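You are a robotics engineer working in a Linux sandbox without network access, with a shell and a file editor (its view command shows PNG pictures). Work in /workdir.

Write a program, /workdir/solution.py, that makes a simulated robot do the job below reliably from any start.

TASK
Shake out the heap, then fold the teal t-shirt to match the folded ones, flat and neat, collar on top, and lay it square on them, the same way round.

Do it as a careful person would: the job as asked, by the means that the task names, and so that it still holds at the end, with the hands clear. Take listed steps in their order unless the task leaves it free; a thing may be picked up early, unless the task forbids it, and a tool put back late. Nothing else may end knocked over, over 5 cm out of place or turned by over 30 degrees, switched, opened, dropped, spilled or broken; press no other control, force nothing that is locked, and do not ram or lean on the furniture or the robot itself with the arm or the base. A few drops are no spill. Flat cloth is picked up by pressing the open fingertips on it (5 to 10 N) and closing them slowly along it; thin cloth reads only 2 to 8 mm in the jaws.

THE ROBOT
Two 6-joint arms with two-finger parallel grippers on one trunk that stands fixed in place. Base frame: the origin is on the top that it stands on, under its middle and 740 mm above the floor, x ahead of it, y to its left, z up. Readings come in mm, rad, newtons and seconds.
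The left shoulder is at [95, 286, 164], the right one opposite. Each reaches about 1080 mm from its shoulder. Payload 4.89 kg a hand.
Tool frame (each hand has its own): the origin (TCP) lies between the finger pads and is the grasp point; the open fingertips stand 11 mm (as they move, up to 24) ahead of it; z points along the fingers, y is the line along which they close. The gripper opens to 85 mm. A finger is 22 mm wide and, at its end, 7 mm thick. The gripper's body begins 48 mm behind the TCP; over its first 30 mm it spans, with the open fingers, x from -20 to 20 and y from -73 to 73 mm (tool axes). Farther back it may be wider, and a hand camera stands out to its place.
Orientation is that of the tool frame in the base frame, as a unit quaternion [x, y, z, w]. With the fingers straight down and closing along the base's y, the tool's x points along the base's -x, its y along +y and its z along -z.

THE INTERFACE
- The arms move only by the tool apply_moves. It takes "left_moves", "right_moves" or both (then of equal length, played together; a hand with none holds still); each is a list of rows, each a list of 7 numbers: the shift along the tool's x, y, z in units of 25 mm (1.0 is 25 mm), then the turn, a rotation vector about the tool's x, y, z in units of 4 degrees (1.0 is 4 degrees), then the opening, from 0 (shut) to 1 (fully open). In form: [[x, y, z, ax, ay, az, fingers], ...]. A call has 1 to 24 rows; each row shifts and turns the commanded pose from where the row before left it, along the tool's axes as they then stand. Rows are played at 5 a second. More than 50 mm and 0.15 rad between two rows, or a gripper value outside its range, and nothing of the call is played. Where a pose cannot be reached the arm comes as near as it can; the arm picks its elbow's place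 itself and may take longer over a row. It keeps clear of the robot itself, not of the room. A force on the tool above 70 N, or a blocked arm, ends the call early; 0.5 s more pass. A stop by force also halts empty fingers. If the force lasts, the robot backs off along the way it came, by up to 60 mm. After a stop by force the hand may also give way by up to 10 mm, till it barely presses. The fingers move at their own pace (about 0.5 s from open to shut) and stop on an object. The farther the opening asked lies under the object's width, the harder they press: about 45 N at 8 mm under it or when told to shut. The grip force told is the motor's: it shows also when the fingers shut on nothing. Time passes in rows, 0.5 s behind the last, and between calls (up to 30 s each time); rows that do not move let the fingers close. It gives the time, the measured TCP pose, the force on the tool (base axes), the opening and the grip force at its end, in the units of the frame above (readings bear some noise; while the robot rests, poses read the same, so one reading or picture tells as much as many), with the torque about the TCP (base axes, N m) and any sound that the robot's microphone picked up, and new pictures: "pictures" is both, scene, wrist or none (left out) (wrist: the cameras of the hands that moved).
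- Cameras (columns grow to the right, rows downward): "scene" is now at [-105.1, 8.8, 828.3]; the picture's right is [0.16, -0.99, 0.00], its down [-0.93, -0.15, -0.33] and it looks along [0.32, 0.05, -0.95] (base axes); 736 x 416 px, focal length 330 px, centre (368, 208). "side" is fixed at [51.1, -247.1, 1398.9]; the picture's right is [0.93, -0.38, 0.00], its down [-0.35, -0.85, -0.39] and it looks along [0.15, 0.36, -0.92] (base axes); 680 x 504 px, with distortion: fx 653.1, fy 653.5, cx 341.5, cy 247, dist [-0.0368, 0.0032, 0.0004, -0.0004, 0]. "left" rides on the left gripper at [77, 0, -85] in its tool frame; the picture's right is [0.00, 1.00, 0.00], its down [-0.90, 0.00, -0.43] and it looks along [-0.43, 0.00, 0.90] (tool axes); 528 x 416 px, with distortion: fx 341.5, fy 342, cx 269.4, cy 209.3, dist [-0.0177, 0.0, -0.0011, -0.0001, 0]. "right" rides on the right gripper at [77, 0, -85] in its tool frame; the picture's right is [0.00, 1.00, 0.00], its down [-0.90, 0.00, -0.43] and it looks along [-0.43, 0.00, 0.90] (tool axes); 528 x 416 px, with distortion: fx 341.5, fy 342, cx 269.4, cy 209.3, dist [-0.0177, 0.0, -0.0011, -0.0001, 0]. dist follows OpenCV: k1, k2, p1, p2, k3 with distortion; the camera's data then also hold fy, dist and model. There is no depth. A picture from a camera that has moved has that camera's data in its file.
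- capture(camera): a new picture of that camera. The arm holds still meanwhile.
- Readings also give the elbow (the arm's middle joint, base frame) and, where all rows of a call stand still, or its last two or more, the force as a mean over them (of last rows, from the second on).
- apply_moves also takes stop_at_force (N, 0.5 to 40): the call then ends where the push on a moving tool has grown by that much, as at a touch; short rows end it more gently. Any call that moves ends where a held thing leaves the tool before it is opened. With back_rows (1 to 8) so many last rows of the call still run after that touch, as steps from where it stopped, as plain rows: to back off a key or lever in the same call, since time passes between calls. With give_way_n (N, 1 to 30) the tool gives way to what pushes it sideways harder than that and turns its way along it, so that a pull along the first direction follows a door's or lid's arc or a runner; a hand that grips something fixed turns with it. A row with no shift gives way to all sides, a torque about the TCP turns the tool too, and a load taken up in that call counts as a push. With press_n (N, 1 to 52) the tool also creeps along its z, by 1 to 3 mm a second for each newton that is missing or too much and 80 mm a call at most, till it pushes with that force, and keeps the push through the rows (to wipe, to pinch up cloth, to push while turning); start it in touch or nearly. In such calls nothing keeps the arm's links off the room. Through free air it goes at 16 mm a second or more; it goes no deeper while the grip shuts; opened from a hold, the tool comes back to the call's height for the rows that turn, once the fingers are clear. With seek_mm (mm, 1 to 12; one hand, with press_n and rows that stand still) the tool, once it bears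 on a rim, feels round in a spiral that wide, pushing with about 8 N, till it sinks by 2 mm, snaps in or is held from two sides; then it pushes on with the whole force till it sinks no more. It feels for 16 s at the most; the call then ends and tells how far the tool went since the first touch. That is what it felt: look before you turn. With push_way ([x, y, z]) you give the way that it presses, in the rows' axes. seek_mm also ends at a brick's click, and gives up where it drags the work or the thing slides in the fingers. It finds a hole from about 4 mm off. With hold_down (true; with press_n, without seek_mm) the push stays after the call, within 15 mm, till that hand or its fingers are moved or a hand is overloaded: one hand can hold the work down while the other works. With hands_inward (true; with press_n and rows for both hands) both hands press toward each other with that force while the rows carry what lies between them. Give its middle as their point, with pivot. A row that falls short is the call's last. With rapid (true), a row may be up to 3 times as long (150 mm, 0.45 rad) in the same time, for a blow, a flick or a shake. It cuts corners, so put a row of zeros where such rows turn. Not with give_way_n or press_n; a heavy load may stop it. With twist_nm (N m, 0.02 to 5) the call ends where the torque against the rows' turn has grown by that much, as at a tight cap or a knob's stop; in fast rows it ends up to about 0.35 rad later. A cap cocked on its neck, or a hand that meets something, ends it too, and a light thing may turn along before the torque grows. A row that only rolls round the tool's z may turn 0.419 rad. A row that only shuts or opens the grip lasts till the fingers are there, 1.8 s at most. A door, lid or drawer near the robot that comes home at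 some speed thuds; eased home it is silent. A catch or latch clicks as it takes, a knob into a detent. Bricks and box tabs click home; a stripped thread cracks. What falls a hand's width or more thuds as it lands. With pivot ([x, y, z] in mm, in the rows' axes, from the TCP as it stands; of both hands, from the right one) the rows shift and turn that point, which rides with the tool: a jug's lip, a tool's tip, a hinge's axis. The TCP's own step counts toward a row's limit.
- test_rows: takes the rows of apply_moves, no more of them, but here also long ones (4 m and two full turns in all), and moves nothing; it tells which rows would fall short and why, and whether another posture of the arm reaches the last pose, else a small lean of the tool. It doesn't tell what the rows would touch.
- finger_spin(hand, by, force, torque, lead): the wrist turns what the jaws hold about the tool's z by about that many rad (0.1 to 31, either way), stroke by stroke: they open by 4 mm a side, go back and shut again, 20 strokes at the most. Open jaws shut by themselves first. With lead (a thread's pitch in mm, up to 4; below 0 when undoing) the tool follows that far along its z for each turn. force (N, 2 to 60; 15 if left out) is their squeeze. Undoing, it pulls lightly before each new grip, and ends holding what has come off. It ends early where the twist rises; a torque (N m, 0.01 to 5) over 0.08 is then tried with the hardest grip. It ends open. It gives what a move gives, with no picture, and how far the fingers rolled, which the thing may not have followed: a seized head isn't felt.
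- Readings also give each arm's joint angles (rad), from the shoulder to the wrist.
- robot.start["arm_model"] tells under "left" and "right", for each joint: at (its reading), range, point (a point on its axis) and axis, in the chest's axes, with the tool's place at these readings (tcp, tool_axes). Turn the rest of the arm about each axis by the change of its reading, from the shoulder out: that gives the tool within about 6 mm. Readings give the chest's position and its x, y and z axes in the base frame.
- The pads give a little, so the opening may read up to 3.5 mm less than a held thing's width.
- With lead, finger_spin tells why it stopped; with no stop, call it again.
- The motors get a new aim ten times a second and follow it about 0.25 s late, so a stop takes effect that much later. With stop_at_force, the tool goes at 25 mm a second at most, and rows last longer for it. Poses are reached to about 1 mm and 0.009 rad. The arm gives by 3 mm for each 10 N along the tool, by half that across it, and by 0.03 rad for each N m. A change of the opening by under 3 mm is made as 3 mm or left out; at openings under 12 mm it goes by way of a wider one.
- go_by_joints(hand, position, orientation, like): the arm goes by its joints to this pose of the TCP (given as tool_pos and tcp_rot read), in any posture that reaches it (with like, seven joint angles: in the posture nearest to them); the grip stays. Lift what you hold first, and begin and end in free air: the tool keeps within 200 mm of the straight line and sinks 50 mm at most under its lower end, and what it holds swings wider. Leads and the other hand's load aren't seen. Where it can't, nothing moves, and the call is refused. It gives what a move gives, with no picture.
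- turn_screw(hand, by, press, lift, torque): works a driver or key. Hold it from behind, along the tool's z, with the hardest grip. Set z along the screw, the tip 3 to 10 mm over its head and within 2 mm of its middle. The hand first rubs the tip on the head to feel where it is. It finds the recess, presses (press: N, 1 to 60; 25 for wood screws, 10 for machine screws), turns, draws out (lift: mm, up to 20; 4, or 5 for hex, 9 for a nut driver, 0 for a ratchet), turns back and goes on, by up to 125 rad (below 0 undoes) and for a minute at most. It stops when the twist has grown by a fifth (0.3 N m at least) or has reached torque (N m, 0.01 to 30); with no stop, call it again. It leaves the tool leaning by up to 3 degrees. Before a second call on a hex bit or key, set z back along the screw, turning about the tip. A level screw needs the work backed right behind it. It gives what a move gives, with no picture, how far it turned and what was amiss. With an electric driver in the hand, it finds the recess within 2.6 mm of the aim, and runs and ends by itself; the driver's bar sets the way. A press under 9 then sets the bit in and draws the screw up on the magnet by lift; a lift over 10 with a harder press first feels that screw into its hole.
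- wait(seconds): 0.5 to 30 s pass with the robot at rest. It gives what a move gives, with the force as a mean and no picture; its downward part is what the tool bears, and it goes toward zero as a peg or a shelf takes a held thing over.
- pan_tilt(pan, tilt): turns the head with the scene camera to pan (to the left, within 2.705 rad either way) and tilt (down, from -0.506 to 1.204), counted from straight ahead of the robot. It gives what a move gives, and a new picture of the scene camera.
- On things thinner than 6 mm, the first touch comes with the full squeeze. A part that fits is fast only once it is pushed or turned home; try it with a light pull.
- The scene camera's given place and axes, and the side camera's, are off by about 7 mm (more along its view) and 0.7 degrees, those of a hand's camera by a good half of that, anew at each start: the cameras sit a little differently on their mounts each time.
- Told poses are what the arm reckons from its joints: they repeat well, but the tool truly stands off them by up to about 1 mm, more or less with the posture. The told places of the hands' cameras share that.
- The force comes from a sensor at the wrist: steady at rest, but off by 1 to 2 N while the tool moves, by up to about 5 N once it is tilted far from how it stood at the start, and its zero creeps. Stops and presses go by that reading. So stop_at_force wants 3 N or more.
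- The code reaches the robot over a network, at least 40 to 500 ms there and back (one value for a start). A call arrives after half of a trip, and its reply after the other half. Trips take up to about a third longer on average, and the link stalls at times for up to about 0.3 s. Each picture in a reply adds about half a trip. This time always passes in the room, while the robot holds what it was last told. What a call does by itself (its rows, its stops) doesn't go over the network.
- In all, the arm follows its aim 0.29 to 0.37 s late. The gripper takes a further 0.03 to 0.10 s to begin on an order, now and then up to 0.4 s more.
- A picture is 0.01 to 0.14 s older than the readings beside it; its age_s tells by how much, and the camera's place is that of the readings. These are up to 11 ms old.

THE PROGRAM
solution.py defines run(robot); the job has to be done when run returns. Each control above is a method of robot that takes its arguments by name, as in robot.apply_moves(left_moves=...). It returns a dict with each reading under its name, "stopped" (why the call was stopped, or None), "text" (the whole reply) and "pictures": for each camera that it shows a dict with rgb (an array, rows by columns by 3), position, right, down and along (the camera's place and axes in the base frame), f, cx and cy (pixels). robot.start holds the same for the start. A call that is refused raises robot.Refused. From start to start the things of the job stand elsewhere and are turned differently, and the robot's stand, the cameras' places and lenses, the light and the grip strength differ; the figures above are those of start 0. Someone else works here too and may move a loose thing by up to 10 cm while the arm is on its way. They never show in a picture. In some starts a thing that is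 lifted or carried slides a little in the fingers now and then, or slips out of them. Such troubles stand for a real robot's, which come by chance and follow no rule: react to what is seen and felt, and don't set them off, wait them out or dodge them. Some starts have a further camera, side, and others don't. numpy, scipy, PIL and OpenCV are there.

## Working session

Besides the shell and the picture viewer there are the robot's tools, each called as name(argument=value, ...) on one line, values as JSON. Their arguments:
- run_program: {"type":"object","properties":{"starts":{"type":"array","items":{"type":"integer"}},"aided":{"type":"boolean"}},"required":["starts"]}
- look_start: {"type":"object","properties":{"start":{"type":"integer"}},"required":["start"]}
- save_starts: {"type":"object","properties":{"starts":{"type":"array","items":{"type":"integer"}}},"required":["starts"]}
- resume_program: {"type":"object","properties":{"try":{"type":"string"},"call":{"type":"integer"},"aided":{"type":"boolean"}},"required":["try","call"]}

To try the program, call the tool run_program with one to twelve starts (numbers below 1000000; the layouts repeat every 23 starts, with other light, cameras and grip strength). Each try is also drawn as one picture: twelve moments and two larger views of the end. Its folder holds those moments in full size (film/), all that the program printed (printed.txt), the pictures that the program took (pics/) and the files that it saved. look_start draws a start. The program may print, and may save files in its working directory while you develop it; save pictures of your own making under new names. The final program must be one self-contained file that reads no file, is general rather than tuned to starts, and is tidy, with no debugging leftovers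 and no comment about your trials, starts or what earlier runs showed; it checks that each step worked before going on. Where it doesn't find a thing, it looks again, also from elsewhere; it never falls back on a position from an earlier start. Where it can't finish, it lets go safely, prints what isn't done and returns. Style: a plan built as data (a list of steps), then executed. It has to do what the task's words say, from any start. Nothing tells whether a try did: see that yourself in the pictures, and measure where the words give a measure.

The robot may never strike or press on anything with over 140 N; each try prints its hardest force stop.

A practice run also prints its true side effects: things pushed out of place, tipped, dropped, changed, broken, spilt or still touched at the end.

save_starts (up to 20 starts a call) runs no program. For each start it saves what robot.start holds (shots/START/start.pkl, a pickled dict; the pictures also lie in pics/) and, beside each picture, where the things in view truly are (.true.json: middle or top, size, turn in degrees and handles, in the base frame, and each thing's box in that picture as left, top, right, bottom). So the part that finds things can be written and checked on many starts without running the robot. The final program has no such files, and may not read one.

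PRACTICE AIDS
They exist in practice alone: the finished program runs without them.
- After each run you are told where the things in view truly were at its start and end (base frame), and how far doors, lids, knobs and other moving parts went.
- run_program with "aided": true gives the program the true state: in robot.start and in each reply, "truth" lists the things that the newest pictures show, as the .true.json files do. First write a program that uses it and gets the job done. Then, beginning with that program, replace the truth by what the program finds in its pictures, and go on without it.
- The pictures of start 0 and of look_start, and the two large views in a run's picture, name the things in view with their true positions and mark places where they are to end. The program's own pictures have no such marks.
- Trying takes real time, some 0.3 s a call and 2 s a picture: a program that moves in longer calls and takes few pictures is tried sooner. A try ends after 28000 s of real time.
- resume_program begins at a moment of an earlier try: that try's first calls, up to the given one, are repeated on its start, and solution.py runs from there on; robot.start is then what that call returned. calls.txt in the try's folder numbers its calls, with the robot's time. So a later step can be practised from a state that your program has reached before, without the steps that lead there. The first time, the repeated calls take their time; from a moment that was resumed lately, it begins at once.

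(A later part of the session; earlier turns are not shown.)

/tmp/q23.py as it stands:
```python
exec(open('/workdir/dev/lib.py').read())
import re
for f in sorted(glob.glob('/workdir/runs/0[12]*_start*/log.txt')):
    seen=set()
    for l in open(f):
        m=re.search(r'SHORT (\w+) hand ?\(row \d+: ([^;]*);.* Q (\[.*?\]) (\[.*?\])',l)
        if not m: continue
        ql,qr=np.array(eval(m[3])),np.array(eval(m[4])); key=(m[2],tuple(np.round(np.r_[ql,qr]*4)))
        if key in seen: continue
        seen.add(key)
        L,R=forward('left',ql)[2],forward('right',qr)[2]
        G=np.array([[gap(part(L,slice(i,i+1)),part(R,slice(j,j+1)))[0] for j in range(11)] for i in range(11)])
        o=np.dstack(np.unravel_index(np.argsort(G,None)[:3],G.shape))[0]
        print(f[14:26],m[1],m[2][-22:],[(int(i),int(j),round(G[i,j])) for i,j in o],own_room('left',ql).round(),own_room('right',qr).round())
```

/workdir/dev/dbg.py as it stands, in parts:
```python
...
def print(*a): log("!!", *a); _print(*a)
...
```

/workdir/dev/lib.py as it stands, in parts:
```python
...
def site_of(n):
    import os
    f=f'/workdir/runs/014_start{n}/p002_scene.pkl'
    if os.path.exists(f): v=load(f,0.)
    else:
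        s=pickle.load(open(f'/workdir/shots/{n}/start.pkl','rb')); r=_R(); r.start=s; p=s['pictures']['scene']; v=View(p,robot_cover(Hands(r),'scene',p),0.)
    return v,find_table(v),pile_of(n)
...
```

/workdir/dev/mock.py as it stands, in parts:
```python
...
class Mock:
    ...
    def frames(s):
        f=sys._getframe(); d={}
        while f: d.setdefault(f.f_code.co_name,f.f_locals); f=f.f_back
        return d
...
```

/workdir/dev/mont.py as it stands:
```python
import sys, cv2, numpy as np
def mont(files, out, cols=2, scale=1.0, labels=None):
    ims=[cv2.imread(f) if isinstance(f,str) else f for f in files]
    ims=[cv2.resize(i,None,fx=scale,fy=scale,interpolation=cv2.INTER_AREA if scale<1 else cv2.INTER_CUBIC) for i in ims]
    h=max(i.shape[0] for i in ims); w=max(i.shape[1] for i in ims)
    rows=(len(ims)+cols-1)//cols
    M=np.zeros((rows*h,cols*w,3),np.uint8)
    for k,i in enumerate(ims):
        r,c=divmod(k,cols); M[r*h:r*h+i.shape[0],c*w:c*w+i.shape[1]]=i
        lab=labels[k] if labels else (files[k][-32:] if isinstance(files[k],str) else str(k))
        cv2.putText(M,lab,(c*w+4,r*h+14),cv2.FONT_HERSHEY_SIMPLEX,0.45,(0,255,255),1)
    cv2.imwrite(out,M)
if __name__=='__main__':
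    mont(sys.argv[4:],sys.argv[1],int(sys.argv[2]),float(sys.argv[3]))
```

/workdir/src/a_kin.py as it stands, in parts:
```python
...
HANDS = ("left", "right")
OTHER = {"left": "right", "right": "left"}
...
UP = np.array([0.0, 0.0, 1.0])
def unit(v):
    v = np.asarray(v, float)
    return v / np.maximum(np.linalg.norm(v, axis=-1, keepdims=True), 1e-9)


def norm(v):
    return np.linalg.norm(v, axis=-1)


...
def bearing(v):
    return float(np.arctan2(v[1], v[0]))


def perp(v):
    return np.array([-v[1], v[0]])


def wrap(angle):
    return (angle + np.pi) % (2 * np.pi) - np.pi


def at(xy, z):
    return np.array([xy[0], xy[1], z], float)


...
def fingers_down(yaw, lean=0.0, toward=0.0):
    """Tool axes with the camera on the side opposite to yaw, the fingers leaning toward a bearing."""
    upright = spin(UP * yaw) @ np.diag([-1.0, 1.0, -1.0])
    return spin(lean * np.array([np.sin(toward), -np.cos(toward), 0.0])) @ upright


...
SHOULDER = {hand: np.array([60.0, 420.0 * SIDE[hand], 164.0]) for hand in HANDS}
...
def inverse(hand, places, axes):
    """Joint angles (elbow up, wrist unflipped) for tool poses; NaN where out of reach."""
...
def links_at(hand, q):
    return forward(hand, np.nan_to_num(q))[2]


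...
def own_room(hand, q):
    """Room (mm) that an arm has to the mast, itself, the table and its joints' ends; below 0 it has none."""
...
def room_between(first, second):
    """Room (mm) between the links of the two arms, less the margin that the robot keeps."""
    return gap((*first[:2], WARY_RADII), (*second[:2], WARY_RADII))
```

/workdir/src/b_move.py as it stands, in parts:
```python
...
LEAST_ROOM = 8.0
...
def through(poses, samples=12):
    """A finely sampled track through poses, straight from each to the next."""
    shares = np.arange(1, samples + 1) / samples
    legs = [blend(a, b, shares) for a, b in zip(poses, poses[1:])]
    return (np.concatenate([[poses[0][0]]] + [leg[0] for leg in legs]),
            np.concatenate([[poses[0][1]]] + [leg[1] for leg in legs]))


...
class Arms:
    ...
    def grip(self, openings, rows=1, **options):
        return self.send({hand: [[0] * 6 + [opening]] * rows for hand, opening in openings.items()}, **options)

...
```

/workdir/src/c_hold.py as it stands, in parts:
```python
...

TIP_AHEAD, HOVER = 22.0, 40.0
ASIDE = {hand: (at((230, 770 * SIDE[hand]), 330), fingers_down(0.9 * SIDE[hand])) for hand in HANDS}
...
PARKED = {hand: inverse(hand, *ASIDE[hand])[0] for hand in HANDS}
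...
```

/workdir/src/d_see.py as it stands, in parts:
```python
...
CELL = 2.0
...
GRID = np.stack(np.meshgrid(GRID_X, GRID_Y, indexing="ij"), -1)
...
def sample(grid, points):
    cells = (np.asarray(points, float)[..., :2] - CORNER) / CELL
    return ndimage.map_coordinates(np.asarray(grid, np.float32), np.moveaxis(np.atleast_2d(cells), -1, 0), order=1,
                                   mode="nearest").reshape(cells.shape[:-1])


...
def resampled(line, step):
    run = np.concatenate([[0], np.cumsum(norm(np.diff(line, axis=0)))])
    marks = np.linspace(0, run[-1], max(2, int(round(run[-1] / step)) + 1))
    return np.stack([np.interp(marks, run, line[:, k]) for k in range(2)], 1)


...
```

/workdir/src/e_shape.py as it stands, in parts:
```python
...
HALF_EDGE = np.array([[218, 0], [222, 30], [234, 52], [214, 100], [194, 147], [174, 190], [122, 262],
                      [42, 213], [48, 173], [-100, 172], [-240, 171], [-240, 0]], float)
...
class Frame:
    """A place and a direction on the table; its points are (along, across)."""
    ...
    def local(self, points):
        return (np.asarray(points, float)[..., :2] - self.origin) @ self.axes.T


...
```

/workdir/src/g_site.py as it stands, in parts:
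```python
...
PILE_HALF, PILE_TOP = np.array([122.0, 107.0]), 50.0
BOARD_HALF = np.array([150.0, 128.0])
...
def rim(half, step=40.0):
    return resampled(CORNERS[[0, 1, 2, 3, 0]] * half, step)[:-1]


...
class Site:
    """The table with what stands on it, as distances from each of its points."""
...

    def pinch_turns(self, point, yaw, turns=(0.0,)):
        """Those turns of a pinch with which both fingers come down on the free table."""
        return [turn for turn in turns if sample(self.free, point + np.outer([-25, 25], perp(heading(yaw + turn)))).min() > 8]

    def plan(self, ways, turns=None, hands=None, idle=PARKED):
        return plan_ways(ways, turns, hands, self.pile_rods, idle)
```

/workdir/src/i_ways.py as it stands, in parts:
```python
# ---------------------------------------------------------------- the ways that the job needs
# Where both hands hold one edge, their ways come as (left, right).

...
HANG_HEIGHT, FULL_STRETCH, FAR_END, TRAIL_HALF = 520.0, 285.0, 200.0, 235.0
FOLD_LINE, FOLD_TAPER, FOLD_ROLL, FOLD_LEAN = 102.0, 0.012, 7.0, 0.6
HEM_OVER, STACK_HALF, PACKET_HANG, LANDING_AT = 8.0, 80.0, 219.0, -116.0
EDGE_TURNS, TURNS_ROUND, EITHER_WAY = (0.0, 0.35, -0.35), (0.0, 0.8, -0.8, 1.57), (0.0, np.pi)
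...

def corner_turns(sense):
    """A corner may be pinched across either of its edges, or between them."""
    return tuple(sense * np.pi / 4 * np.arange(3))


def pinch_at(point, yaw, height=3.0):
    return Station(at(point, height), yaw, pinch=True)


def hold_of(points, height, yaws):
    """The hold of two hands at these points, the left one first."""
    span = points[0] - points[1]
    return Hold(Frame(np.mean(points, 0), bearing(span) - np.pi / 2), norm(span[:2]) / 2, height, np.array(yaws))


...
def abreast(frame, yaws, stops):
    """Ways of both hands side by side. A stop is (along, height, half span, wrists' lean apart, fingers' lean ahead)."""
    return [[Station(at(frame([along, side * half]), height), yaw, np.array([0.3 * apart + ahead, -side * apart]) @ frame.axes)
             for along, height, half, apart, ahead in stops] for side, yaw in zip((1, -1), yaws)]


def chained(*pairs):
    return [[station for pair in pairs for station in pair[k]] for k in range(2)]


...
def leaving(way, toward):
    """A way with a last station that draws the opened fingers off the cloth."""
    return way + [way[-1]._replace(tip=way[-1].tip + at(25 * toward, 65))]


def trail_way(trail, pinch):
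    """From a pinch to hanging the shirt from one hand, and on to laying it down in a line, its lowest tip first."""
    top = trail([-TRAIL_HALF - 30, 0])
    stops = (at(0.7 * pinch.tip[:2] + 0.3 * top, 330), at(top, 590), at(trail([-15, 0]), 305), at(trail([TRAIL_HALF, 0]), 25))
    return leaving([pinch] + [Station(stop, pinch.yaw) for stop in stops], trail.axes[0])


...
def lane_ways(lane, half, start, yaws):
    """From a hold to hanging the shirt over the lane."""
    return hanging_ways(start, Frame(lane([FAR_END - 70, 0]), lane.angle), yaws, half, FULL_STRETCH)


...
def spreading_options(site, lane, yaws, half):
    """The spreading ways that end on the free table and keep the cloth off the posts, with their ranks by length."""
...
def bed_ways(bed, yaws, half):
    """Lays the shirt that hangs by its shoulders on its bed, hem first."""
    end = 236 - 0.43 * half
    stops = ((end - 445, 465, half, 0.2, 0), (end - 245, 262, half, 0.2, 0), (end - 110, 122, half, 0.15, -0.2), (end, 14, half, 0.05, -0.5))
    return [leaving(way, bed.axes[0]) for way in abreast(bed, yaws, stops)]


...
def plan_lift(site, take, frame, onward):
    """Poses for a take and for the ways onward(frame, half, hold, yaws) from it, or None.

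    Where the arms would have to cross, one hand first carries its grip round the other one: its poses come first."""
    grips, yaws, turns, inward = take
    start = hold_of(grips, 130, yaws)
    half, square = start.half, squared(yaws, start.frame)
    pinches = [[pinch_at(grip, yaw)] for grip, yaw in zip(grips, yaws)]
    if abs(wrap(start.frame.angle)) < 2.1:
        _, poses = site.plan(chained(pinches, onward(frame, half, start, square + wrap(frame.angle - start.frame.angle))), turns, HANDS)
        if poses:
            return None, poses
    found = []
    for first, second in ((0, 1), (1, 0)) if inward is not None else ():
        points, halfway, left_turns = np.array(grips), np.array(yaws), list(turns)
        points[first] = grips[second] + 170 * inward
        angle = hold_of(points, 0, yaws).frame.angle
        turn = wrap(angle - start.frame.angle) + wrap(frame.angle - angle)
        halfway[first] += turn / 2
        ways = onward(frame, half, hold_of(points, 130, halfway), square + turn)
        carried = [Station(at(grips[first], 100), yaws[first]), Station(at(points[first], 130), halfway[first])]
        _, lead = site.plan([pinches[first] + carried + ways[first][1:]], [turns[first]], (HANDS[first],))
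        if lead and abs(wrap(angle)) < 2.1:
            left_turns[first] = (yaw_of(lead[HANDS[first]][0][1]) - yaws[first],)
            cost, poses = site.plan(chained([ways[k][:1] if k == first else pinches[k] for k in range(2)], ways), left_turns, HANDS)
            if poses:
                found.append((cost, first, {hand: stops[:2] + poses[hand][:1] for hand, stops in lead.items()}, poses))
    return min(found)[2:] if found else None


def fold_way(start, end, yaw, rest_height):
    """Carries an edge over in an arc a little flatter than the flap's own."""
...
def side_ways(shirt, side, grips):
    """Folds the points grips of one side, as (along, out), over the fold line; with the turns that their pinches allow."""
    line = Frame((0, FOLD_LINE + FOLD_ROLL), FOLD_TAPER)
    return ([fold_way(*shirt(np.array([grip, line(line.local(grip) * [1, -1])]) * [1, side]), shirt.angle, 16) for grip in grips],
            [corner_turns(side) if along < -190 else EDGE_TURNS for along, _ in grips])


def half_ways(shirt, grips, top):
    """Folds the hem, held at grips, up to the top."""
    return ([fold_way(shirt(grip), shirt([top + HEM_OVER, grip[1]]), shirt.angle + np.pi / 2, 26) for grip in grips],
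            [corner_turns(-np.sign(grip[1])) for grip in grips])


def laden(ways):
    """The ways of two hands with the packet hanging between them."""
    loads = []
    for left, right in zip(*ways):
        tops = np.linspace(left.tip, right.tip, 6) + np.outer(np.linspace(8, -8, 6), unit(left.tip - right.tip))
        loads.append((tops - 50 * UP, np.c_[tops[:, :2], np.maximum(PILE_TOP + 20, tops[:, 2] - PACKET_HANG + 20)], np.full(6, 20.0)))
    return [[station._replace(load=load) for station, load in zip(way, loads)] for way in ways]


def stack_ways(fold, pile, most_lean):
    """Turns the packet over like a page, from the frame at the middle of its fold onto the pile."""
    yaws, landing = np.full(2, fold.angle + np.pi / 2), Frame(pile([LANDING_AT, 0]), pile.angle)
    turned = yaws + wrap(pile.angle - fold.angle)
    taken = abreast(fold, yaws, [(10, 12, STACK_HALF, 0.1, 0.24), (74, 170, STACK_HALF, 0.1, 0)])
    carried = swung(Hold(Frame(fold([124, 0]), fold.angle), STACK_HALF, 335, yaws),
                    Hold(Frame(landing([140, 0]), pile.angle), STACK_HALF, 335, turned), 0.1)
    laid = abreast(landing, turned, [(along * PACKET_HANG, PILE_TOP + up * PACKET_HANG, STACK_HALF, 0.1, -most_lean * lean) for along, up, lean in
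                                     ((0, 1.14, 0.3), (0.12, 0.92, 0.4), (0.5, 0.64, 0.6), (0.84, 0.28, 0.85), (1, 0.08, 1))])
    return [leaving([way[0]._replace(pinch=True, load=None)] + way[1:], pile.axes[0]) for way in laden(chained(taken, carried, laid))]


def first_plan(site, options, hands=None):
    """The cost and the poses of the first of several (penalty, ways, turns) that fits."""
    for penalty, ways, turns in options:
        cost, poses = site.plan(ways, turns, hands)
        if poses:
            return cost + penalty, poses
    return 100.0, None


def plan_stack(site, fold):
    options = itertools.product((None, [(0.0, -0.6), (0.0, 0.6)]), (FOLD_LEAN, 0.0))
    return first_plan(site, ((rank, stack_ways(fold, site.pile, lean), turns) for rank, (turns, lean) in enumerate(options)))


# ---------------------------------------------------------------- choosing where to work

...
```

```bash
cd /workdir; export OMP_NUM_THREADS=1; python3 /tmp/q23.py | grep -i "022\|other" | cut -c1-160; grep -h "SHORT" runs/022_*/log.txt | cut -c1-260 | head -20
```

```text
022_start122 right uld meet the other arm [(1, 8, 44), (1, 10, 45), (2, 7, 47)] [107.] [86.]
022_start122 left uld meet the other arm [(1, 8, 69), (2, 8, 72), (1, 10, 76)] [108.] [109.]
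022_start122 left uld meet the other arm [(1, 8, 62), (2, 8, 64), (1, 10, 71)] [108.] [109.]
022_start122 right uld meet the other arm [(1, 8, 46), (1, 10, 48), (2, 7, 49)] [108.] [86.]
022_start122 left uld meet the other arm [(1, 8, 64), (2, 8, 68), (1, 10, 74)] [108.] [113.]
022_start122 right uld meet the other arm [(1, 8, 32), (2, 7, 44), (1, 10, 45)] [109.] [91.]
022_start124 right uld meet the other arm [(1, 8, 26), (2, 8, 43), (1, 7, 43)] [108.] [79.]
022_start124 right uld meet the other arm [(1, 8, 38), (1, 10, 38), (2, 7, 45)] [107.] [84.]
022_start124 left uld meet the other arm [(2, 8, 49), (2, 7, 49), (2, 6, 49)] [108.] [116.]
022_start130 right uld meet the other arm [(1, 10, 20), (1, 8, 29), (2, 8, 35)] [108.] [88.]
022_start130 left uld meet the other arm [(1, 8, 32), (1, 10, 37), (2, 8, 42)] [109.] [84.]
022_start130 right uld meet the other arm [(1, 10, 34), (1, 8, 37), (2, 8, 45)] [108.] [88.]
022_start130 left uld meet the other arm [(1, 10, 50), (2, 7, 52), (2, 6, 55)] [106.] [115.]
022_start132 left uld meet the other arm [(2, 7, 42), (1, 10, 44), (2, 6, 45)] [112.] [65.]
#14 t=45.0 real=270 cpu=15  put<lay_line<lift_heap | r [176, 293, 75] F[-0.5, -1.8, -1.6] w34.0 SHORT right hand(row 2: the arm would meet the other arm; short by 16.0 mm and 0.0 rad) Q [-1.47, -0.3, 1.87, 1.56, 1.58, -0.57] [1.17, 0.53, 1.71, 2.57, 1.44, -0.3
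#15 t=46.0 real=274 cpu=15  put<lay_line<lift_heap | r [176, 293, 77] F[-0.5, -1.9, -1.0] w34.0 SHORT right hand(row 1: the arm would meet the other arm; short by 15.0 mm and 0.0 rad) Q [-1.47, -0.3, 1.87, 1.56, 1.58, -0.57] [1.17, 0.52, 1.71, 2.57, 1.44, -0.3
#16 t=47.8 real=275 cpu=15  travel<look<see<hang_by_tip | l [237, 764, 308] F[-0.3, 0.0, -1.0] w85.1 | r [264, 255, 98] F[-1.1, -1.9, -1.0] w85.1 SHORT left hand (row 1: the arm would meet the other arm; short by 60.0 mm and 0.07 rad) Q [-1.45, -0.3, 1.87, 1.5
#26 t=72.8 real=433 cpu=16  put<lay_line<hang_by_tip | r [176, 294, 77] F[-0.4, -2.1, -1.2] w33.6 SHORT right hand(row 2: the arm would meet the other arm; short by 14.0 mm and 0.0 rad) Q [-1.47, -0.3, 1.87, 1.56, 1.57, -0.57] [1.17, 0.52, 1.7, 2.56, 1.43, -0.
#27 t=74.6 real=439 cpu=16  travel<look<see<spread_out | l [236, 767, 310] F[-0.1, 0.0, -0.9] w85.1 | r [264, 258, 99] F[-0.6, -1.8, -0.8] w85.1 SHORT left hand (row 1: the arm would meet the other arm; short by 69.0 mm and 0.175 rad) Q [-1.45, -0.3, 1.86, 1.5
#61 t=160.7 real=1118 cpu=18  put<lay_line<lift_heap | r [176, 293, 74] F[-0.4, -1.7, -1.4] w33.6 SHORT right hand(row 2: the arm would meet the other arm; short by 17.0 mm and 0.0 rad) Q [-1.47, -0.31, 1.87, 1.57, 1.57, -0.56] [1.17, 0.53, 1.72, 2.58, 1.43, -
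#62 t=161.7 real=1120 cpu=18  put<lay_line<lift_heap | r [176, 294, 75] F[-0.8, -1.9, -1.0] w33.6 SHORT right hand(row 1: the arm would meet the other arm; short by 16.0 mm and 0.0 rad) Q [-1.47, -0.31, 1.87, 1.57, 1.57, -0.56] [1.17, 0.53, 1.71, 2.58, 1.43, -
#64 t=164.0 real=1123 cpu=18  shift<let_go | r [176, 294, 75] F[-0.4, -1.9, -0.9] w42.8 SHORT right hand(row 1: the arm would meet the other arm; short by 37.0 mm and 0.0 rad) Q [-1.47, -0.31, 1.87, 1.57, 1.57, -0.56] [1.17, 0.53, 1.71, 2.58, 1.43, -0.38]
#65 t=165.8 real=1124 cpu=18  travel<look<see<lift_heap | l [239, 765, 312] F[-0.1, -0.1, -0.5] w85.1 | r [260, 256, 95] F[-0.6, -1.3, -0.7] w84.9 SHORT left hand (row 1: the arm would meet the other arm; short by 59.0 mm and 0.07 rad) Q [-1.44, -0.3, 1.86, 1.
#77 t=197.4 real=1302 cpu=19  put<lay_line<lift_heap | r [175, 293, 75] F[-0.6, -1.7, -1.1] w34.5 SHORT right hand(row 2: the arm would meet the other arm; short by 16.0 mm and 0.0 rad) Q [-1.46, -0.3, 1.86, 1.56, 1.57, -0.56] [1.18, 0.53, 1.71, 2.56, 1.44, -0
#78 t=198.4 real=1303 cpu=19  put<lay_line<lift_heap | r [175, 293, 75] F[-0.5, -1.8, -1.0] w34.5 SHORT right hand(row 1: the arm would meet the other arm; short by 16.0 mm and 0.0 rad) Q [-1.46, -0.3, 1.86, 1.56, 1.57, -0.57] [1.17, 0.53, 1.71, 2.56, 1.44, -0
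#80 t=200.7 real=1305 cpu=19  shift<let_go | r [175, 293, 75] F[-0.9, -1.9, -1.0] w42.3 SHORT right hand(row 1: the arm would meet the other arm; short by 37.0 mm and 0.0 rad) Q [-1.46, -0.3, 1.86, 1.56, 1.57, -0.57] [1.17, 0.52, 1.71, 2.58, 1.43, -0.38]
#81 t=202.5 real=1307 cpu=19  travel<look<see<lift_heap | l [239, 765, 310] F[-0.3, 0.2, -0.7] w85.1 | r [261, 262, 92] F[-0.8, -1.7, -0.7] w85.1 SHORT left hand (row 1: the arm would meet the other arm; short by 62.0 mm and 0.035 rad) Q [-1.44, -0.3, 1.86, 1.
#91 t=226.9 real=1419 cpu=19  put<lay_line<lift_heap | r [176, 293, 76] F[-0.9, -2.0, -1.0] w34.0 SHORT right hand(row 2: the arm would meet the other arm; short by 15.0 mm and 0.0 rad) Q [-1.47, -0.3, 1.87, 1.56, 1.57, -0.57] [1.18, 0.52, 1.7, 2.56, 1.44, -0.
#92 t=228.0 real=1420 cpu=19  put<lay_line<lift_heap | r [175, 293, 76] F[-0.9, -2.0, -1.4] w34.0 SHORT right hand(row 1: the arm would meet the other arm; short by 15.0 mm and 0.0 rad) Q [-1.47, -0.3, 1.87, 1.56, 1.57, -0.57] [1.18, 0.53, 1.71, 2.56, 1.44, -0
#94 t=230.3 real=1423 cpu=19  shift<let_go | r [175, 293, 76] F[-0.7, -2.3, -1.2] w43.2 SHORT right hand(row 1: the arm would meet the other arm; short by 37.0 mm and 0.0 rad) Q [-1.47, -0.3, 1.87, 1.56, 1.57, -0.57] [1.18, 0.53, 1.71, 2.56, 1.44, -0.37]
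#95 t=232.1 real=1425 cpu=20  travel<look<see<lift_heap | l [236, 765, 306] F[-0.2, 0.3, -0.9] w85.1 | r [185, 289, 78] F[-1.0, -1.8, -1.0] w85.1 SHORT left hand (row 1: the arm would meet the other arm; short by 50.0 mm and 0.227 rad) SHORT right hand(row 1: 
#96 t=233.1 real=1426 cpu=20  travel<look<see<lift_heap | l [254, 755, 309] F[-0.7, -0.1, -1.2] w85.1 | r [205, 280, 82] F[-1.3, -1.5, -0.6] w85.1 SHORT left hand (row 1: the arm would meet the other arm; short by 50.0 mm and 0.052 rad) SHORT right hand(row 1:
#97 t=234.1 real=1427 cpu=20  travel<look<see<lift_heap | l [262, 749, 311] F[-0.2, 0.6, -1.1] w85.1 | r [273, 249, 100] F[-0.9, -2.2, -0.6] w85.1 SHORT left hand (row 1: the arm would meet the other arm; short by 48.0 mm and 0.244 rad) Q [-1.37, -0.31, 1.86, 
#107 t=256.5 real=1570 cpu=20  put<lay_line<lift_heap | r [176, 294, 76] F[-0.6, -1.6, -1.1] w34.5 SHORT right hand(row 2: the arm would meet the other arm; short by 16.0 mm and 0.0 rad) Q [-1.47, -0.3, 1.87, 1.57, 1.57, -0.57] [1.17, 0.53, 1.71, 2.57, 1.44, -
```

```bash
cd /workdir; export OMP_NUM_THREADS=1; python3 - <<'EOF'
def sub(f, a, b):
    s = open(f).read(); assert s.count(a) == 1, (f, s.count(a), a); open(f, 'w').write(s.replace(a, b))
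I='src/i_ways.py'
sub(I, "# Where both hands hold one edge, their ways come as (left, right).", "# Where both hands hold one edge, the way on the left of their frame comes first.")
sub(I, "HEM_OVER, STACK_HALF, PACKET_HANG, LANDING_AT = 8.0, 80.0, 219.0, -116.0", "HEM_OVER, STACK_HALF, SHIRT_HANG, PACKET_HANG, LANDING_AT = 28.0, 80.0, 445.0, 219.0, -116.0\nPUSH_LEAN, PUSH_RUN_UP = 0.2, 24.0")
sub(I, '''def corner_turns(sense):''', '''def reversal(frame):
    """Half a turn for a frame that points back at the robot, else none."""
    return np.pi * (np.cos(frame.angle) < -0.3)


def hands_for(frame):
    """The hands that work on the left and on the right of a frame."""
    return HANDS[::-1] if reversal(frame) else HANDS


def corner_turns(sense):''')
s=open(I).read()
a=s.index("def laden(ways):"); b=s.index("def stack_ways")
s=s[:a]+s[b:]
s=s.replace('''def trail_way(trail, pinch):''','''def laden(ways, beyond, length, floor):
    """The ways of two hands with cloth of a length hanging between them and some way beyond."""
    loads = []
    for left, right in zip(*ways):
        tops = np.linspace(left.tip, right.tip, 9) + np.outer(np.linspace(beyond, -beyond, 9), unit(left.tip - right.tip))
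        loads.append((tops - 50 * UP, np.c_[tops[:, :2], np.maximum(floor + 20, tops[:, 2] - length + 20)], np.full(9, 20.0)))
    return [[station._replace(load=load) for station, load in zip(way, loads)] for way in ways]


def trail_way(trail, pinch):''')
open(I,'w').write(s)
sub(I, '''    stops = ((end - 445, 465, half, 0.2, 0), (end - 245, 262, half, 0.2, 0), (end - 110, 122, half, 0.15, -0.2), (end, 14, half, 0.05, -0.5))
    return [leaving(way, bed.axes[0]) for way in abreast(bed, yaws, stops)]
''', '''    high = abreast(bed, yaws, [(end - SHIRT_HANG, SHIRT_HANG + 20, half, 0.2, 0), (end - 240, 300, half, 0.2, 0)])
    low = abreast(bed, yaws, [(end - 120, 200, half, 0.15, -0.1), (end - 38, 92, half, 0.1, -0.35), (end, 14, half, 0.05, -0.5)])
    return [leaving(way, bed.axes[0]) for way in chained(laden(high, 175 - half, SHIRT_HANG, 0), low)]
''')
sub(I, "for way in laden(chained(taken, carried, laid))]", "\n            for way in laden(chained(taken, carried, laid), 8, PACKET_HANG, PILE_TOP)]")
sub(I, "pile.axes[0]) \n", "pile.axes[0])\n")
sub(I, '''    start = hold_of(grips, 130, yaws)
    half, square''', '''    start, hands = hold_of(grips, 130, yaws), hands_for(frame)
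    half, square''')
sub(I, "    if abs(wrap(start.frame.angle)) < 2.1:", "    if abs(wrap(start.frame.angle - reversal(frame))) < 2.1:")
sub(I, "square + wrap(frame.angle - start.frame.angle))), turns, HANDS)", "square + wrap(frame.angle - start.frame.angle))), turns, hands)")
sub(I, '''def half_ways(shirt, grips, top):
    """Folds the hem, held at grips, up to the top."""
    return ([fold_way(shirt(grip), shirt([top + HEM_OVER, grip[1]]), shirt.angle + np.pi / 2, 26) for grip in grips],
            [corner_turns(-np.sign(grip[1])) for grip in grips])
''', '''def plan_half_fold(site, shirt, grips, top):
    """Folds the hem, held at grips, up to the top, if it can with the fingers closing across the hem."""
    ways = [fold_way(shirt(grip), shirt([top + HEM_OVER, grip[1]]), shirt.angle + np.pi / 2, 26) for grip in grips]
    return first_plan(site, ((4 * (count - 2), ways, [corner_turns(-np.sign(grip[1]))[:count] for grip in grips]) for count in (2, 3)))
''')
s=open(I).read()
a=s.index("def first_plan"); b=s.index("def plan_stack")
fp=s[a:b]; s=s[:a]+s[b:]; s=s.replace("def trail_way(", fp+"def trail_way(")
a=s.index("# ---------------------------------------------------------------- choosing where to work")
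s=s[:a]+'''def plan_push(site, origin, shift):
    """Poses in which both open fingertips of a hand shove the board from an origin along one of its axes, or None."""
    way, best = unit(shift), (LEAST_ROOM, None)
    edge = origin - abs(site.pile.axes @ way) @ BOARD_HALF * way
    start, end = edge - PUSH_RUN_UP * way, edge + shift - 5 * way
    if sample(np.minimum(site.table, site.posts), np.linspace(start, end)[:, None] + np.outer([-46, 46], perp(way))).min() < 25:
        return None
    for hand, flip in itertools.product(HANDS, EITHER_WAY):
        axes = fingers_down(bearing(way) + flip, PUSH_LEAN, bearing(way))
        poses = [(at(spot, height) - OPEN_TIP_AHEAD * axes[:, 2], axes) for spot, height in
                 ((start, 130), (start, 0), (end, 0), (end - 15 * way, 15), (end - 30 * way, 130))]
        q = inverse(hand, *through(poses, 6))
        room = min(own_room(hand, q).min(), room_between(links_at(hand, q), links_at(OTHER[hand], PARKED[OTHER[hand]])).min())
        if room > best[0] and np.abs(np.diff(q, axis=0)).max() < 1:
            best = (room, {hand: poses})
    return best[1]


def plan_pushes(site, goal):
    """The pushes, one or two, that take the board from its place to a goal, or None."""
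    shifts = [length * axis for length, axis in zip(site.pile.local(goal), site.pile.axes) if abs(length) > 15]
    for order in (shifts, shifts[::-1]):
        origins = site.pile.origin + np.cumsum([np.zeros(2), *order], 0)
        pushes = [site.bears(origin + shift) and plan_push(site, origin, shift) for origin, shift in zip(origins, order)]
        if all(pushes):
            return pushes
    return None


# ---------------------------------------------------------------- choosing where to work

WORK_MIDDLE, HEADINGS = np.array([330.0, 0.0]), np.radians(np.arange(-75, 76, 5))
SLEEVE_GRIPS = np.array([[120.0, 251.0], [85.0, 229.0], [165.0, 192.0], [50.0, 205.0], [20.0, 163.0], [-20.0, 161.0]])
CORNER_GRIP, SHOULDER_GRIP = np.array([-222.0, 162.0]), np.array([180.0, 160.0])
HEM_GRIPS = np.array([[-231.0, 84.0], [-231.0, -84.0]])
LANE_EDGE = np.array([[FAR_END + 10, 0], [FAR_END + 10, 190], [40, 220], [-80, 140], [-220, 100], [-220, 0]])


def both_sides(points, step=None):
    points = np.atleast_2d(points) if step is None else resampled(points, step)
    return np.vstack([points, points * [1, -1]])


def spread_over(edge):
    """Points on a closed edge and all over its inside."""
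    return np.vstack([edge * share for share in (1.0, 0.75, 0.5, 0.2)])


def ranked_frames(site, needs, angles, stride=3):
    """Frames that meet needs best. A need is (distances, points, margin wanted, lack that costs 1)."""
    cells = np.argwhere((site.free > 90) & (norm(GRID - WORK_MIDDLE) < 380))
    cells = cells[(cells % stride == 0).all(1)]
    origins, found = GRID[tuple(cells.T)], []
    for angle in angles:
        cost = 0.3 * (wrap(2 * angle) / 2) ** 2 + (norm(origins - WORK_MIDDLE) / 280) ** 2
        for distances, points, margin, lack in needs:
            spots = cells[:, None] + np.round(Frame((0, 0), angle)(points) / CELL).astype(int)
            least = distances[tuple(np.clip(spots, 0, np.array(distances.shape) - 1).T)].min(0)
            cost += (np.maximum(0, margin - least) / lack) ** 2
        for _ in range(4):
            best = np.argmin(cost)
            found.append((cost[best], Frame(origins[best], angle)))
            cost = np.where(norm(origins - origins[best]) < 16, np.inf, cost)
    return sorted(found, key=lambda entry: entry[0])


def cheapest(frames, efforts, enough=4):
    """The frame that costs least once the arms' efforts there are counted in, or None."""
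    found = []
    for cost, frame in frames[:120]:
        if len(found) >= enough or (found and cost > min(found)[0] - 0.5):
            break
        for effort in efforts(frame):
            cost += 0.25 * effort
            if effort >= 100:
                break
        else:
            found.append((cost, len(found), frame))
    return min(found)[2] if found else None


def lane_frames(site, stride=3):
    edge, far = both_sides(LANE_EDGE, 35), both_sides(LANE_EDGE[:3], 35)
    needs = [(site.table, edge, 22, 20), (site.board, far, 25, 35), (site.board, edge, 0, 45),
             (site.posts, spread_over(far), 70, 35), (site.posts, spread_over(edge), 0, 60)]
    return ranked_frames(site, needs, HEADINGS[abs(HEADINGS) < 1.1], stride)


def bed_frames(site, stride=3):
    body, sleeves, strip = both_sides(HALF_EDGE[8:], 30), both_sides(HALF_EDGE[4:9], 30), rim(np.array([234.0, 112.0]), 30)
    grips = both_sides([SHOULDER_GRIP, CORNER_GRIP])
    needs = [(site.table, np.vstack([body, grips]), 25, 15), (site.table, both_sides(HALF_EDGE[2]), -10, 15), (site.table, sleeves, 0, 50),
             (site.board, strip, 4, 10), (site.board, body, 5, 25), (site.board, sleeves, 5, 120), (site.board, grips, 30, 15),
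             (site.posts, spread_over(np.vstack([body, sleeves])), 10, 5), (site.free, np.vstack([body, sleeves]), 45, 70)]
    return ranked_frames(site, needs, HEADINGS + reversal(site.pile), stride)


def choose_lane(site):
    """Where the shirt is shaken out and spread."""
    def efforts(lane):
        yaws, grips = np.full(2, lane.angle + np.pi / 2), lane(both_sides([FAR_END - 30, 160]))
        pinches = [[pinch_at(grip, yaws[0])] for grip in grips]
        yield site.plan(chained(pinches, lane_ways(lane, 160, hold_of(grips, 130, yaws), yaws)), [EDGE_TURNS] * 2, HANDS)[0]
        for half in (160, 270):
            yield first_plan(site, ((0.7 * rank, ways, [EITHER_WAY] * 2) for rank, ways in spreading_options(site, lane, yaws, half)), HANDS)[0]

    return cheapest(lane_frames(site), efforts)


def choose_trail(site, lane):
    """Where the shirt is laid down in a line; the frame's first axis points the way of the hand, toward the pile's side."""
    def directed(frame):
        return Frame(frame.origin, frame.angle + np.copysign(np.pi / 2, frame.local(site.pile.origin)[1]))

    def efforts(frame):
        yaws, grips = np.full(2, frame.angle), frame(both_sides([0, TRAIL_HALF]))
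        yield site.plan([trail_way(directed(frame), pinch_at(directed(frame)([-120, 0]), frame.angle))], [TURNS_ROUND])[0]
        pinches = [[pinch_at(grip, frame.angle)] for grip in grips]
        yield site.plan(chained(pinches, lane_ways(lane, TRAIL_HALF, hold_of(grips, 130, yaws), yaws)), [TURNS_ROUND] * 2, HANDS)[0]

    line = both_sides(np.array([[0, 0], [0, TRAIL_HALF]]), 40)
    best = cheapest(ranked_frames(site, [(site.free, line, 100, 30)], HEADINGS[abs(HEADINGS) < 1.1]), efforts, 2)
    return best and directed(best)


def choose_bed(site):
    """Where the shirt is laid flat and folded."""
    def efforts(bed):
        yaws, hands = np.full(2, bed.angle + np.pi / 2), hands_for(bed)
        yield site.plan(bed_ways(bed, yaws, 170), [EITHER_WAY] * 2, hands)[0]
        yield plan_half_fold(site, bed, HEM_GRIPS, 234)[0]
        yield plan_stack(site, Frame(bed([15, 0]), bed.angle))[0]
        for side in (1, -1):
            free = [grip for grip in SLEEVE_GRIPS if site.pinch_turns(bed(grip * [1, side]), bed.angle)]
            yield first_plan(site, ((2 * rank, *side_ways(bed, side, [grip, CORNER_GRIP])) for rank, grip in enumerate(free[:3])))[0]
        yield min(6, site.plan([[pinch_at(grip, yaws[0])] for grip in bed(both_sides(SHOULDER_GRIP))], [EDGE_TURNS] * 2, hands)[0])

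    return cheapest(bed_frames(site), efforts)


def roomy_sites(site):
    """The site as it is and as it would be with the board pushed aside, the one with most room for least pushing first."""
    found = []
    for offset in itertools.product(range(-240, 241, 60), repeat=2):
        goal = site.pile(offset)
        if norm(goal - WORK_MIDDLE) + 1 > norm(site.pile.origin - WORK_MIDDLE) and plan_pushes(site, goal) is not None:
            moved = Site(site.table, Frame(goal, site.pile.angle))
            if plan_pushes(moved, site.pile.origin) is not None:
                reach = max(norm(goal - SHOULDER[hand][:2]) for hand in HANDS)
                found.append((bed_frames(moved, 8)[0][0] + lane_frames(moved, 8)[0][0] + 0.8 * np.count_nonzero(offset)
                              + norm(offset) / 400 + (max(0, reach - 880) / 40) ** 2, len(found), moved))
    return [moved for _, _, moved in sorted(found)]
'''
open(I,'w').write(s)
sub('src/c_hold.py', "TIP_AHEAD, HOVER = 22.0, 40.0", "TIP_AHEAD, OPEN_TIP_AHEAD, HOVER = 22.0, 11.0, 40.0")
sub('src/g_site.py', '''    def pinch_turns(''', '''    def bears(self, origin):
        """Whether the board could stand at another origin."""
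        edge = Frame(origin, self.pile.angle)(rim(BOARD_HALF, 25))
        return sample(self.table, edge).min() > -25 and sample(self.posts, edge).min() > min(20, sample(self.posts, self.pile(rim(BOARD_HALF, 25))).min() - 8)

    def pinch_turns(''')
EOF
cat > /tmp/q30.py <<'EOF'
exec(open('/workdir/dev/lib.py').read())
import time
for n in map(int,sys.argv[1:]):
    v,table,G=site_of(n); site=Site(table,G); t=time.time(); S=roomy_sites(site)
    print(n,G.origin,round(np.degrees(G.angle)),'home %.1f+%.1f'%(bed_frames(site,8)[0][0],lane_frames(site,8)[0][0]),len(S),'%.0fs'%(time.time()-t))
    for m in S[:4]:
        b,l=bed_frames(m,8)[0],lane_frames(m,8)[0]
        print('    ',G.local(m.pile.origin).round(),m.pile.origin.round(),'bed %.1f'%b[0],b[1].origin,round(np.degrees(b[1].angle)),'lane %.1f'%l[0],l[1].origin,round(np.degrees(l[1].angle)),flush=True)
EOF
(python3 /tmp/q30.py 0 2 3 7 8 9 10 15 17 19 > /tmp/o1.txt 2>&1 &) ; python3 /tmp/q30.py 1 4 5 6 22 12 13 16 > /tmp/o2.txt 2>&1; sleep 20; cat /tmp/o1.txt /tmp/o2.txt
```

```text
0 [539. 343.] -65 home 0.5+0.3 9 9s
     [0. 0.] [539. 343.] bed 0.5 [276.  48.] -55 lane 0.3 [260.  80.] 25
     [-60.   0.] [514. 397.] bed 0.4 [292.  80.] -50 lane 0.3 [260.  80.] 25
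     [-120.  -60.] [434. 426.] bed 0.4 [292.  64.] -45 lane 0.3 [260.  64.] -40
     [-120. -120.] [380. 401.] bed 1.8 [276.  64.] -45 lane 0.3 [244.  48.] -40
2 [428. 330.] -58 home 2.1+0.5 14 12s
     [-0. 60.] [479. 362.] bed 0.6 [260.  80.] -60 lane 0.3 [228.  48.] -40
     [0. 0.] [428. 330.] bed 2.1 [260.  64.] -50 lane 0.5 [196.  32.] 35
     [-120.   -0.] [364. 432.] bed 0.8 [276.  64.] -45 lane 0.3 [244.  80.] -35
     [-60.  -0.] [396. 381.] bed 1.4 [260.  64.] -50 lane 0.3 [260.  48.] -45
3 [432. 304.] -54 home 3.5+0.5 11 9s
     [ 0. 60.] [481. 339.] bed 0.6 [276.  48.] -55 lane 0.3 [228.  32.] -40
     [-60.  60.] [445. 388.] bed 0.4 [292.  64.] -45 lane 0.3 [244.  32.] -45
     [60. 60.] [516. 291.] bed 0.8 [260.  48.] -60 lane 0.3 [228.  32.] -40
     [  0. 120.] [529. 375.] bed 0.4 [292.  64.] -50 lane 0.3 [260.  80.] -35
7 [459. 195.] -63 home 9.4+0.8 3 3s
     [  0. 120.] [566. 249.] bed 0.9 [244.  64.] -70 lane 0.3 [244.  64.] 30
     [-0. 60.] [512. 222.] bed 2.1 [244.  64.] -65 lane 0.4 [196.  32.] 25
     [0. 0.] [459. 195.] bed 9.4 [244.  64.] -65 lane 0.8 [164. -32.] 30
1 [312. 255.] 12 home 1.0+0.3 1 1s
     [0. 0.] [312. 255.] bed 1.0 [ 244. -208.] -30 lane 0.3 [ 260. -128.] 0
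4 [279. 285.] -2 home 0.2+0.1 1 2s
     [0. 0.] [279. 285.] bed 0.2 [340. -96.] -10 lane 0.1 [308. -80.] -10
5 [193. 215.] -3 home 0.4+0.2 1 2s
     [0. 0.] [193. 215.] bed 0.4 [ 308. -144.] -10 lane 0.2 [260. -96.] -20
6 [ 168. -214.] -191 home 0.5+0.0 1 1s
     [0. 0.] [ 168. -214.] bed 0.5 [308. 176.] 165 lane 0.0 [356.  48.] 0
22 [ 182. -212.] -188 home 0.5+0.1 1 2s
     [0. 0.] [ 182. -212.] bed 0.5 [308. 176.] 170 lane 0.1 [356.  64.] 5
12 [320. 317.] -13 home 0.1+0.1 2 3s
     [0. 0.] [320. 317.] bed 0.1 [356. -64.] -15 lane 0.1 [356. -16.] -20
     [-0. 60.] [333. 375.] bed 0.0 [356. -32.] -10 lane 0.0 [324. -16.] 0
13 [359. 317.] -11 home 0.5+0.1 2 3s
     [0. 0.] [359. 317.] bed 0.5 [ 260. -112.] 35 lane 0.1 [292. -64.] 0
     [-0. 60.] [370. 376.] bed 0.5 [ 260. -112.] 35 lane 0.0 [292.   0.] 0
16 [356. 333.] 6 home 0.1+0.0 3 4s
     [0. 0.] [356. 333.] bed 0.1 [340. -48.] -10 lane 0.0 [340. -32.] -5
     [-0. 60.] [350. 393.] bed 0.0 [356. -16.] -5 lane 0.0 [324.   0.] 0
     [ -0. 120.] [343. 452.] bed 0.0 [356.   0.] 0 lane 0.0 [324.   0.] 0
```

```bash
cd /workdir; export OMP_NUM_THREADS=1; cat /tmp/o1.txt | tail -32; cat > /tmp/q31.py <<'EOF'
exec(open('/workdir/dev/lib.py').read())
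for n in map(int,sys.argv[1:]):
    v,table,G=site_of(n); site=Site(table,G); print(n,G.origin,round(np.degrees(G.angle)))
    for a in range(240,-241,-60):
        row=''
        for b in range(240,-241,-60):
            goal=G([a,b]); m=Site.__new__(Site); m.__dict__.update(site.__dict__); m.pile=Frame(goal,G.angle)
            row+= ' .' if not site.bears(goal) else ' o' if plan_pushes(site,goal) is None else ' b' if plan_pushes(m,G.origin) is None else ' Y'
        print('%5d'%a,row)
EOF
python3 /tmp/q31.py 1 5 6 7 10
```

```text
0 [539. 343.] -65 home 0.5+0.3 9 9s
     [0. 0.] [539. 343.] bed 0.5 [276.  48.] -55 lane 0.3 [260.  80.] 25
     [-60.   0.] [514. 397.] bed 0.4 [292.  80.] -50 lane 0.3 [260.  80.] 25
     [-120.  -60.] [434. 426.] bed 0.4 [292.  64.] -45 lane 0.3 [260.  64.] -40
     [-120. -120.] [380. 401.] bed 1.8 [276.  64.] -45 lane 0.3 [244.  48.] -40
2 [428. 330.] -58 home 2.1+0.5 14 12s
     [-0. 60.] [479. 362.] bed 0.6 [260.  80.] -60 lane 0.3 [228.  48.] -40
     [0. 0.] [428. 330.] bed 2.1 [260.  64.] -50 lane 0.5 [196.  32.] 35
     [-120.   -0.] [364. 432.] bed 0.8 [276.  64.] -45 lane 0.3 [244.  80.] -35
     [-60.  -0.] [396. 381.] bed 1.4 [260.  64.] -50 lane 0.3 [260.  48.] -45
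3 [432. 304.] -54 home 3.5+0.5 11 9s
     [ 0. 60.] [481. 339.] bed 0.6 [276.  48.] -55 lane 0.3 [228.  32.] -40
     [-60.  60.] [445. 388.] bed 0.4 [292.  64.] -45 lane 0.3 [244.  32.] -45
     [60. 60.] [516. 291.] bed 0.8 [260.  48.] -60 lane 0.3 [228.  32.] -40
     [  0. 120.] [529. 375.] bed 0.4 [292.  64.] -50 lane 0.3 [260.  80.] -35
7 [459. 195.] -63 home 9.4+0.8 3 3s
     [  0. 120.] [566. 249.] bed 0.9 [244.  64.] -70 lane 0.3 [244.  64.] 30
     [-0. 60.] [512. 222.] bed 2.1 [244.  64.] -65 lane 0.4 [196.  32.] 25
     [0. 0.] [459. 195.] bed 9.4 [244.  64.] -65 lane 0.8 [164. -32.] 30
8 [516. 322.] -52 home 0.6+0.3 9 7s
     [0. 0.] [516. 322.] bed 0.6 [276.  48.] -55 lane 0.3 [260.  32.] -45
     [-60.  -0.] [479. 369.] bed 0.4 [276.  64.] -55 lane 0.3 [260.  32.] -45
     [-120.    0.] [442. 417.] bed 0.3 [308.  64.] -45 lane 0.2 [260.  48.] -40
     [-0. 60.] [563. 359.] bed 0.4 [276.  64.] -55 lane 0.2 [276.  80.] 30
9 [521. 280.] -32 home 0.9+0.3 1 2s
     [0. 0.] [521. 280.] bed 0.9 [276.  48.] -50 lane 0.3 [244.  32.] -45
10 [334. 252.] -18 home 22.5+0.8 4 3s
     [ -0. 180.] [390. 423.] bed 1.0 [244. 112.] -35 lane 0.3 [244.  80.] -35
     [ -0. 120.] [371. 366.] bed 6.1 [292.  96.] -30 lane 0.3 [244.  48.] -45
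     [0. 0.] [334. 252.] bed 22.5 [  20. -160.] -60 lane 0.8 [164. -32.] -50
     [ 0. 60.] [353. 309.] bed 22.4 [244. -80.] 45 lane 0.5 [196.  16.] -45
1 [312. 255.] 12
  240  . . . . . . . . .
  180  . . . . . . . . .
  120  . . . . . . . . .
   60  . . o . . . . . .
    0  . . . . Y o o o .
  -60  . . . . . o o o o
 -120  . . . . . . . o .
 -180  . o . . . . . . .
 -240  . o . . . . . . .
5 [193. 215.] -3
  240  . . . . . . . . .
  180  o o o o o o o o o
  120  o o o o o o o o o
   60  . . . . b o o o o
    0  . . . . Y o . . .
  -60  o o . . b o . . .
 -120  o o . . b o . o o
 -180  o o . . b o . o o
 -240  . . . . . . . . .
6 [ 168. -214.] -191
  240  . . . . . . . . .
  180  . . . . . . . . .
  120  . . . . . . o o o
   60  . . . . . . . . .
    0  . . . . Y . . . .
  -60  . . . . o o o o o
 -120  . . . . o o o o o
 -180  . . o o o o o o o
 -240  . . o o o o o o o
7 [459. 195.] -63
  240  . . . . . . . . .
  180  . . . . . . . . .
  120  . . . . . . . . o
   60  . . . . . o o o o
    0  . . Y Y Y Y Y b b
  -60  o o o o o Y Y Y b
 -120  . o o o o b b b b
 -180  . o o o o . . . .
 -240  . o o o o . . . .
10 [334. 252.] -18
  240  . . o . . . . . .
  180  . . o o o . . . .
  120  . o o o o o . . .
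   60  . o o o o o o o .
    0  b Y Y Y Y Y Y Y Y
  -60  b b b b b b Y . .
 -120  . . . . . . . . .
 -180  . . . . . . . . .
 -240  . . . . . . . . .
```

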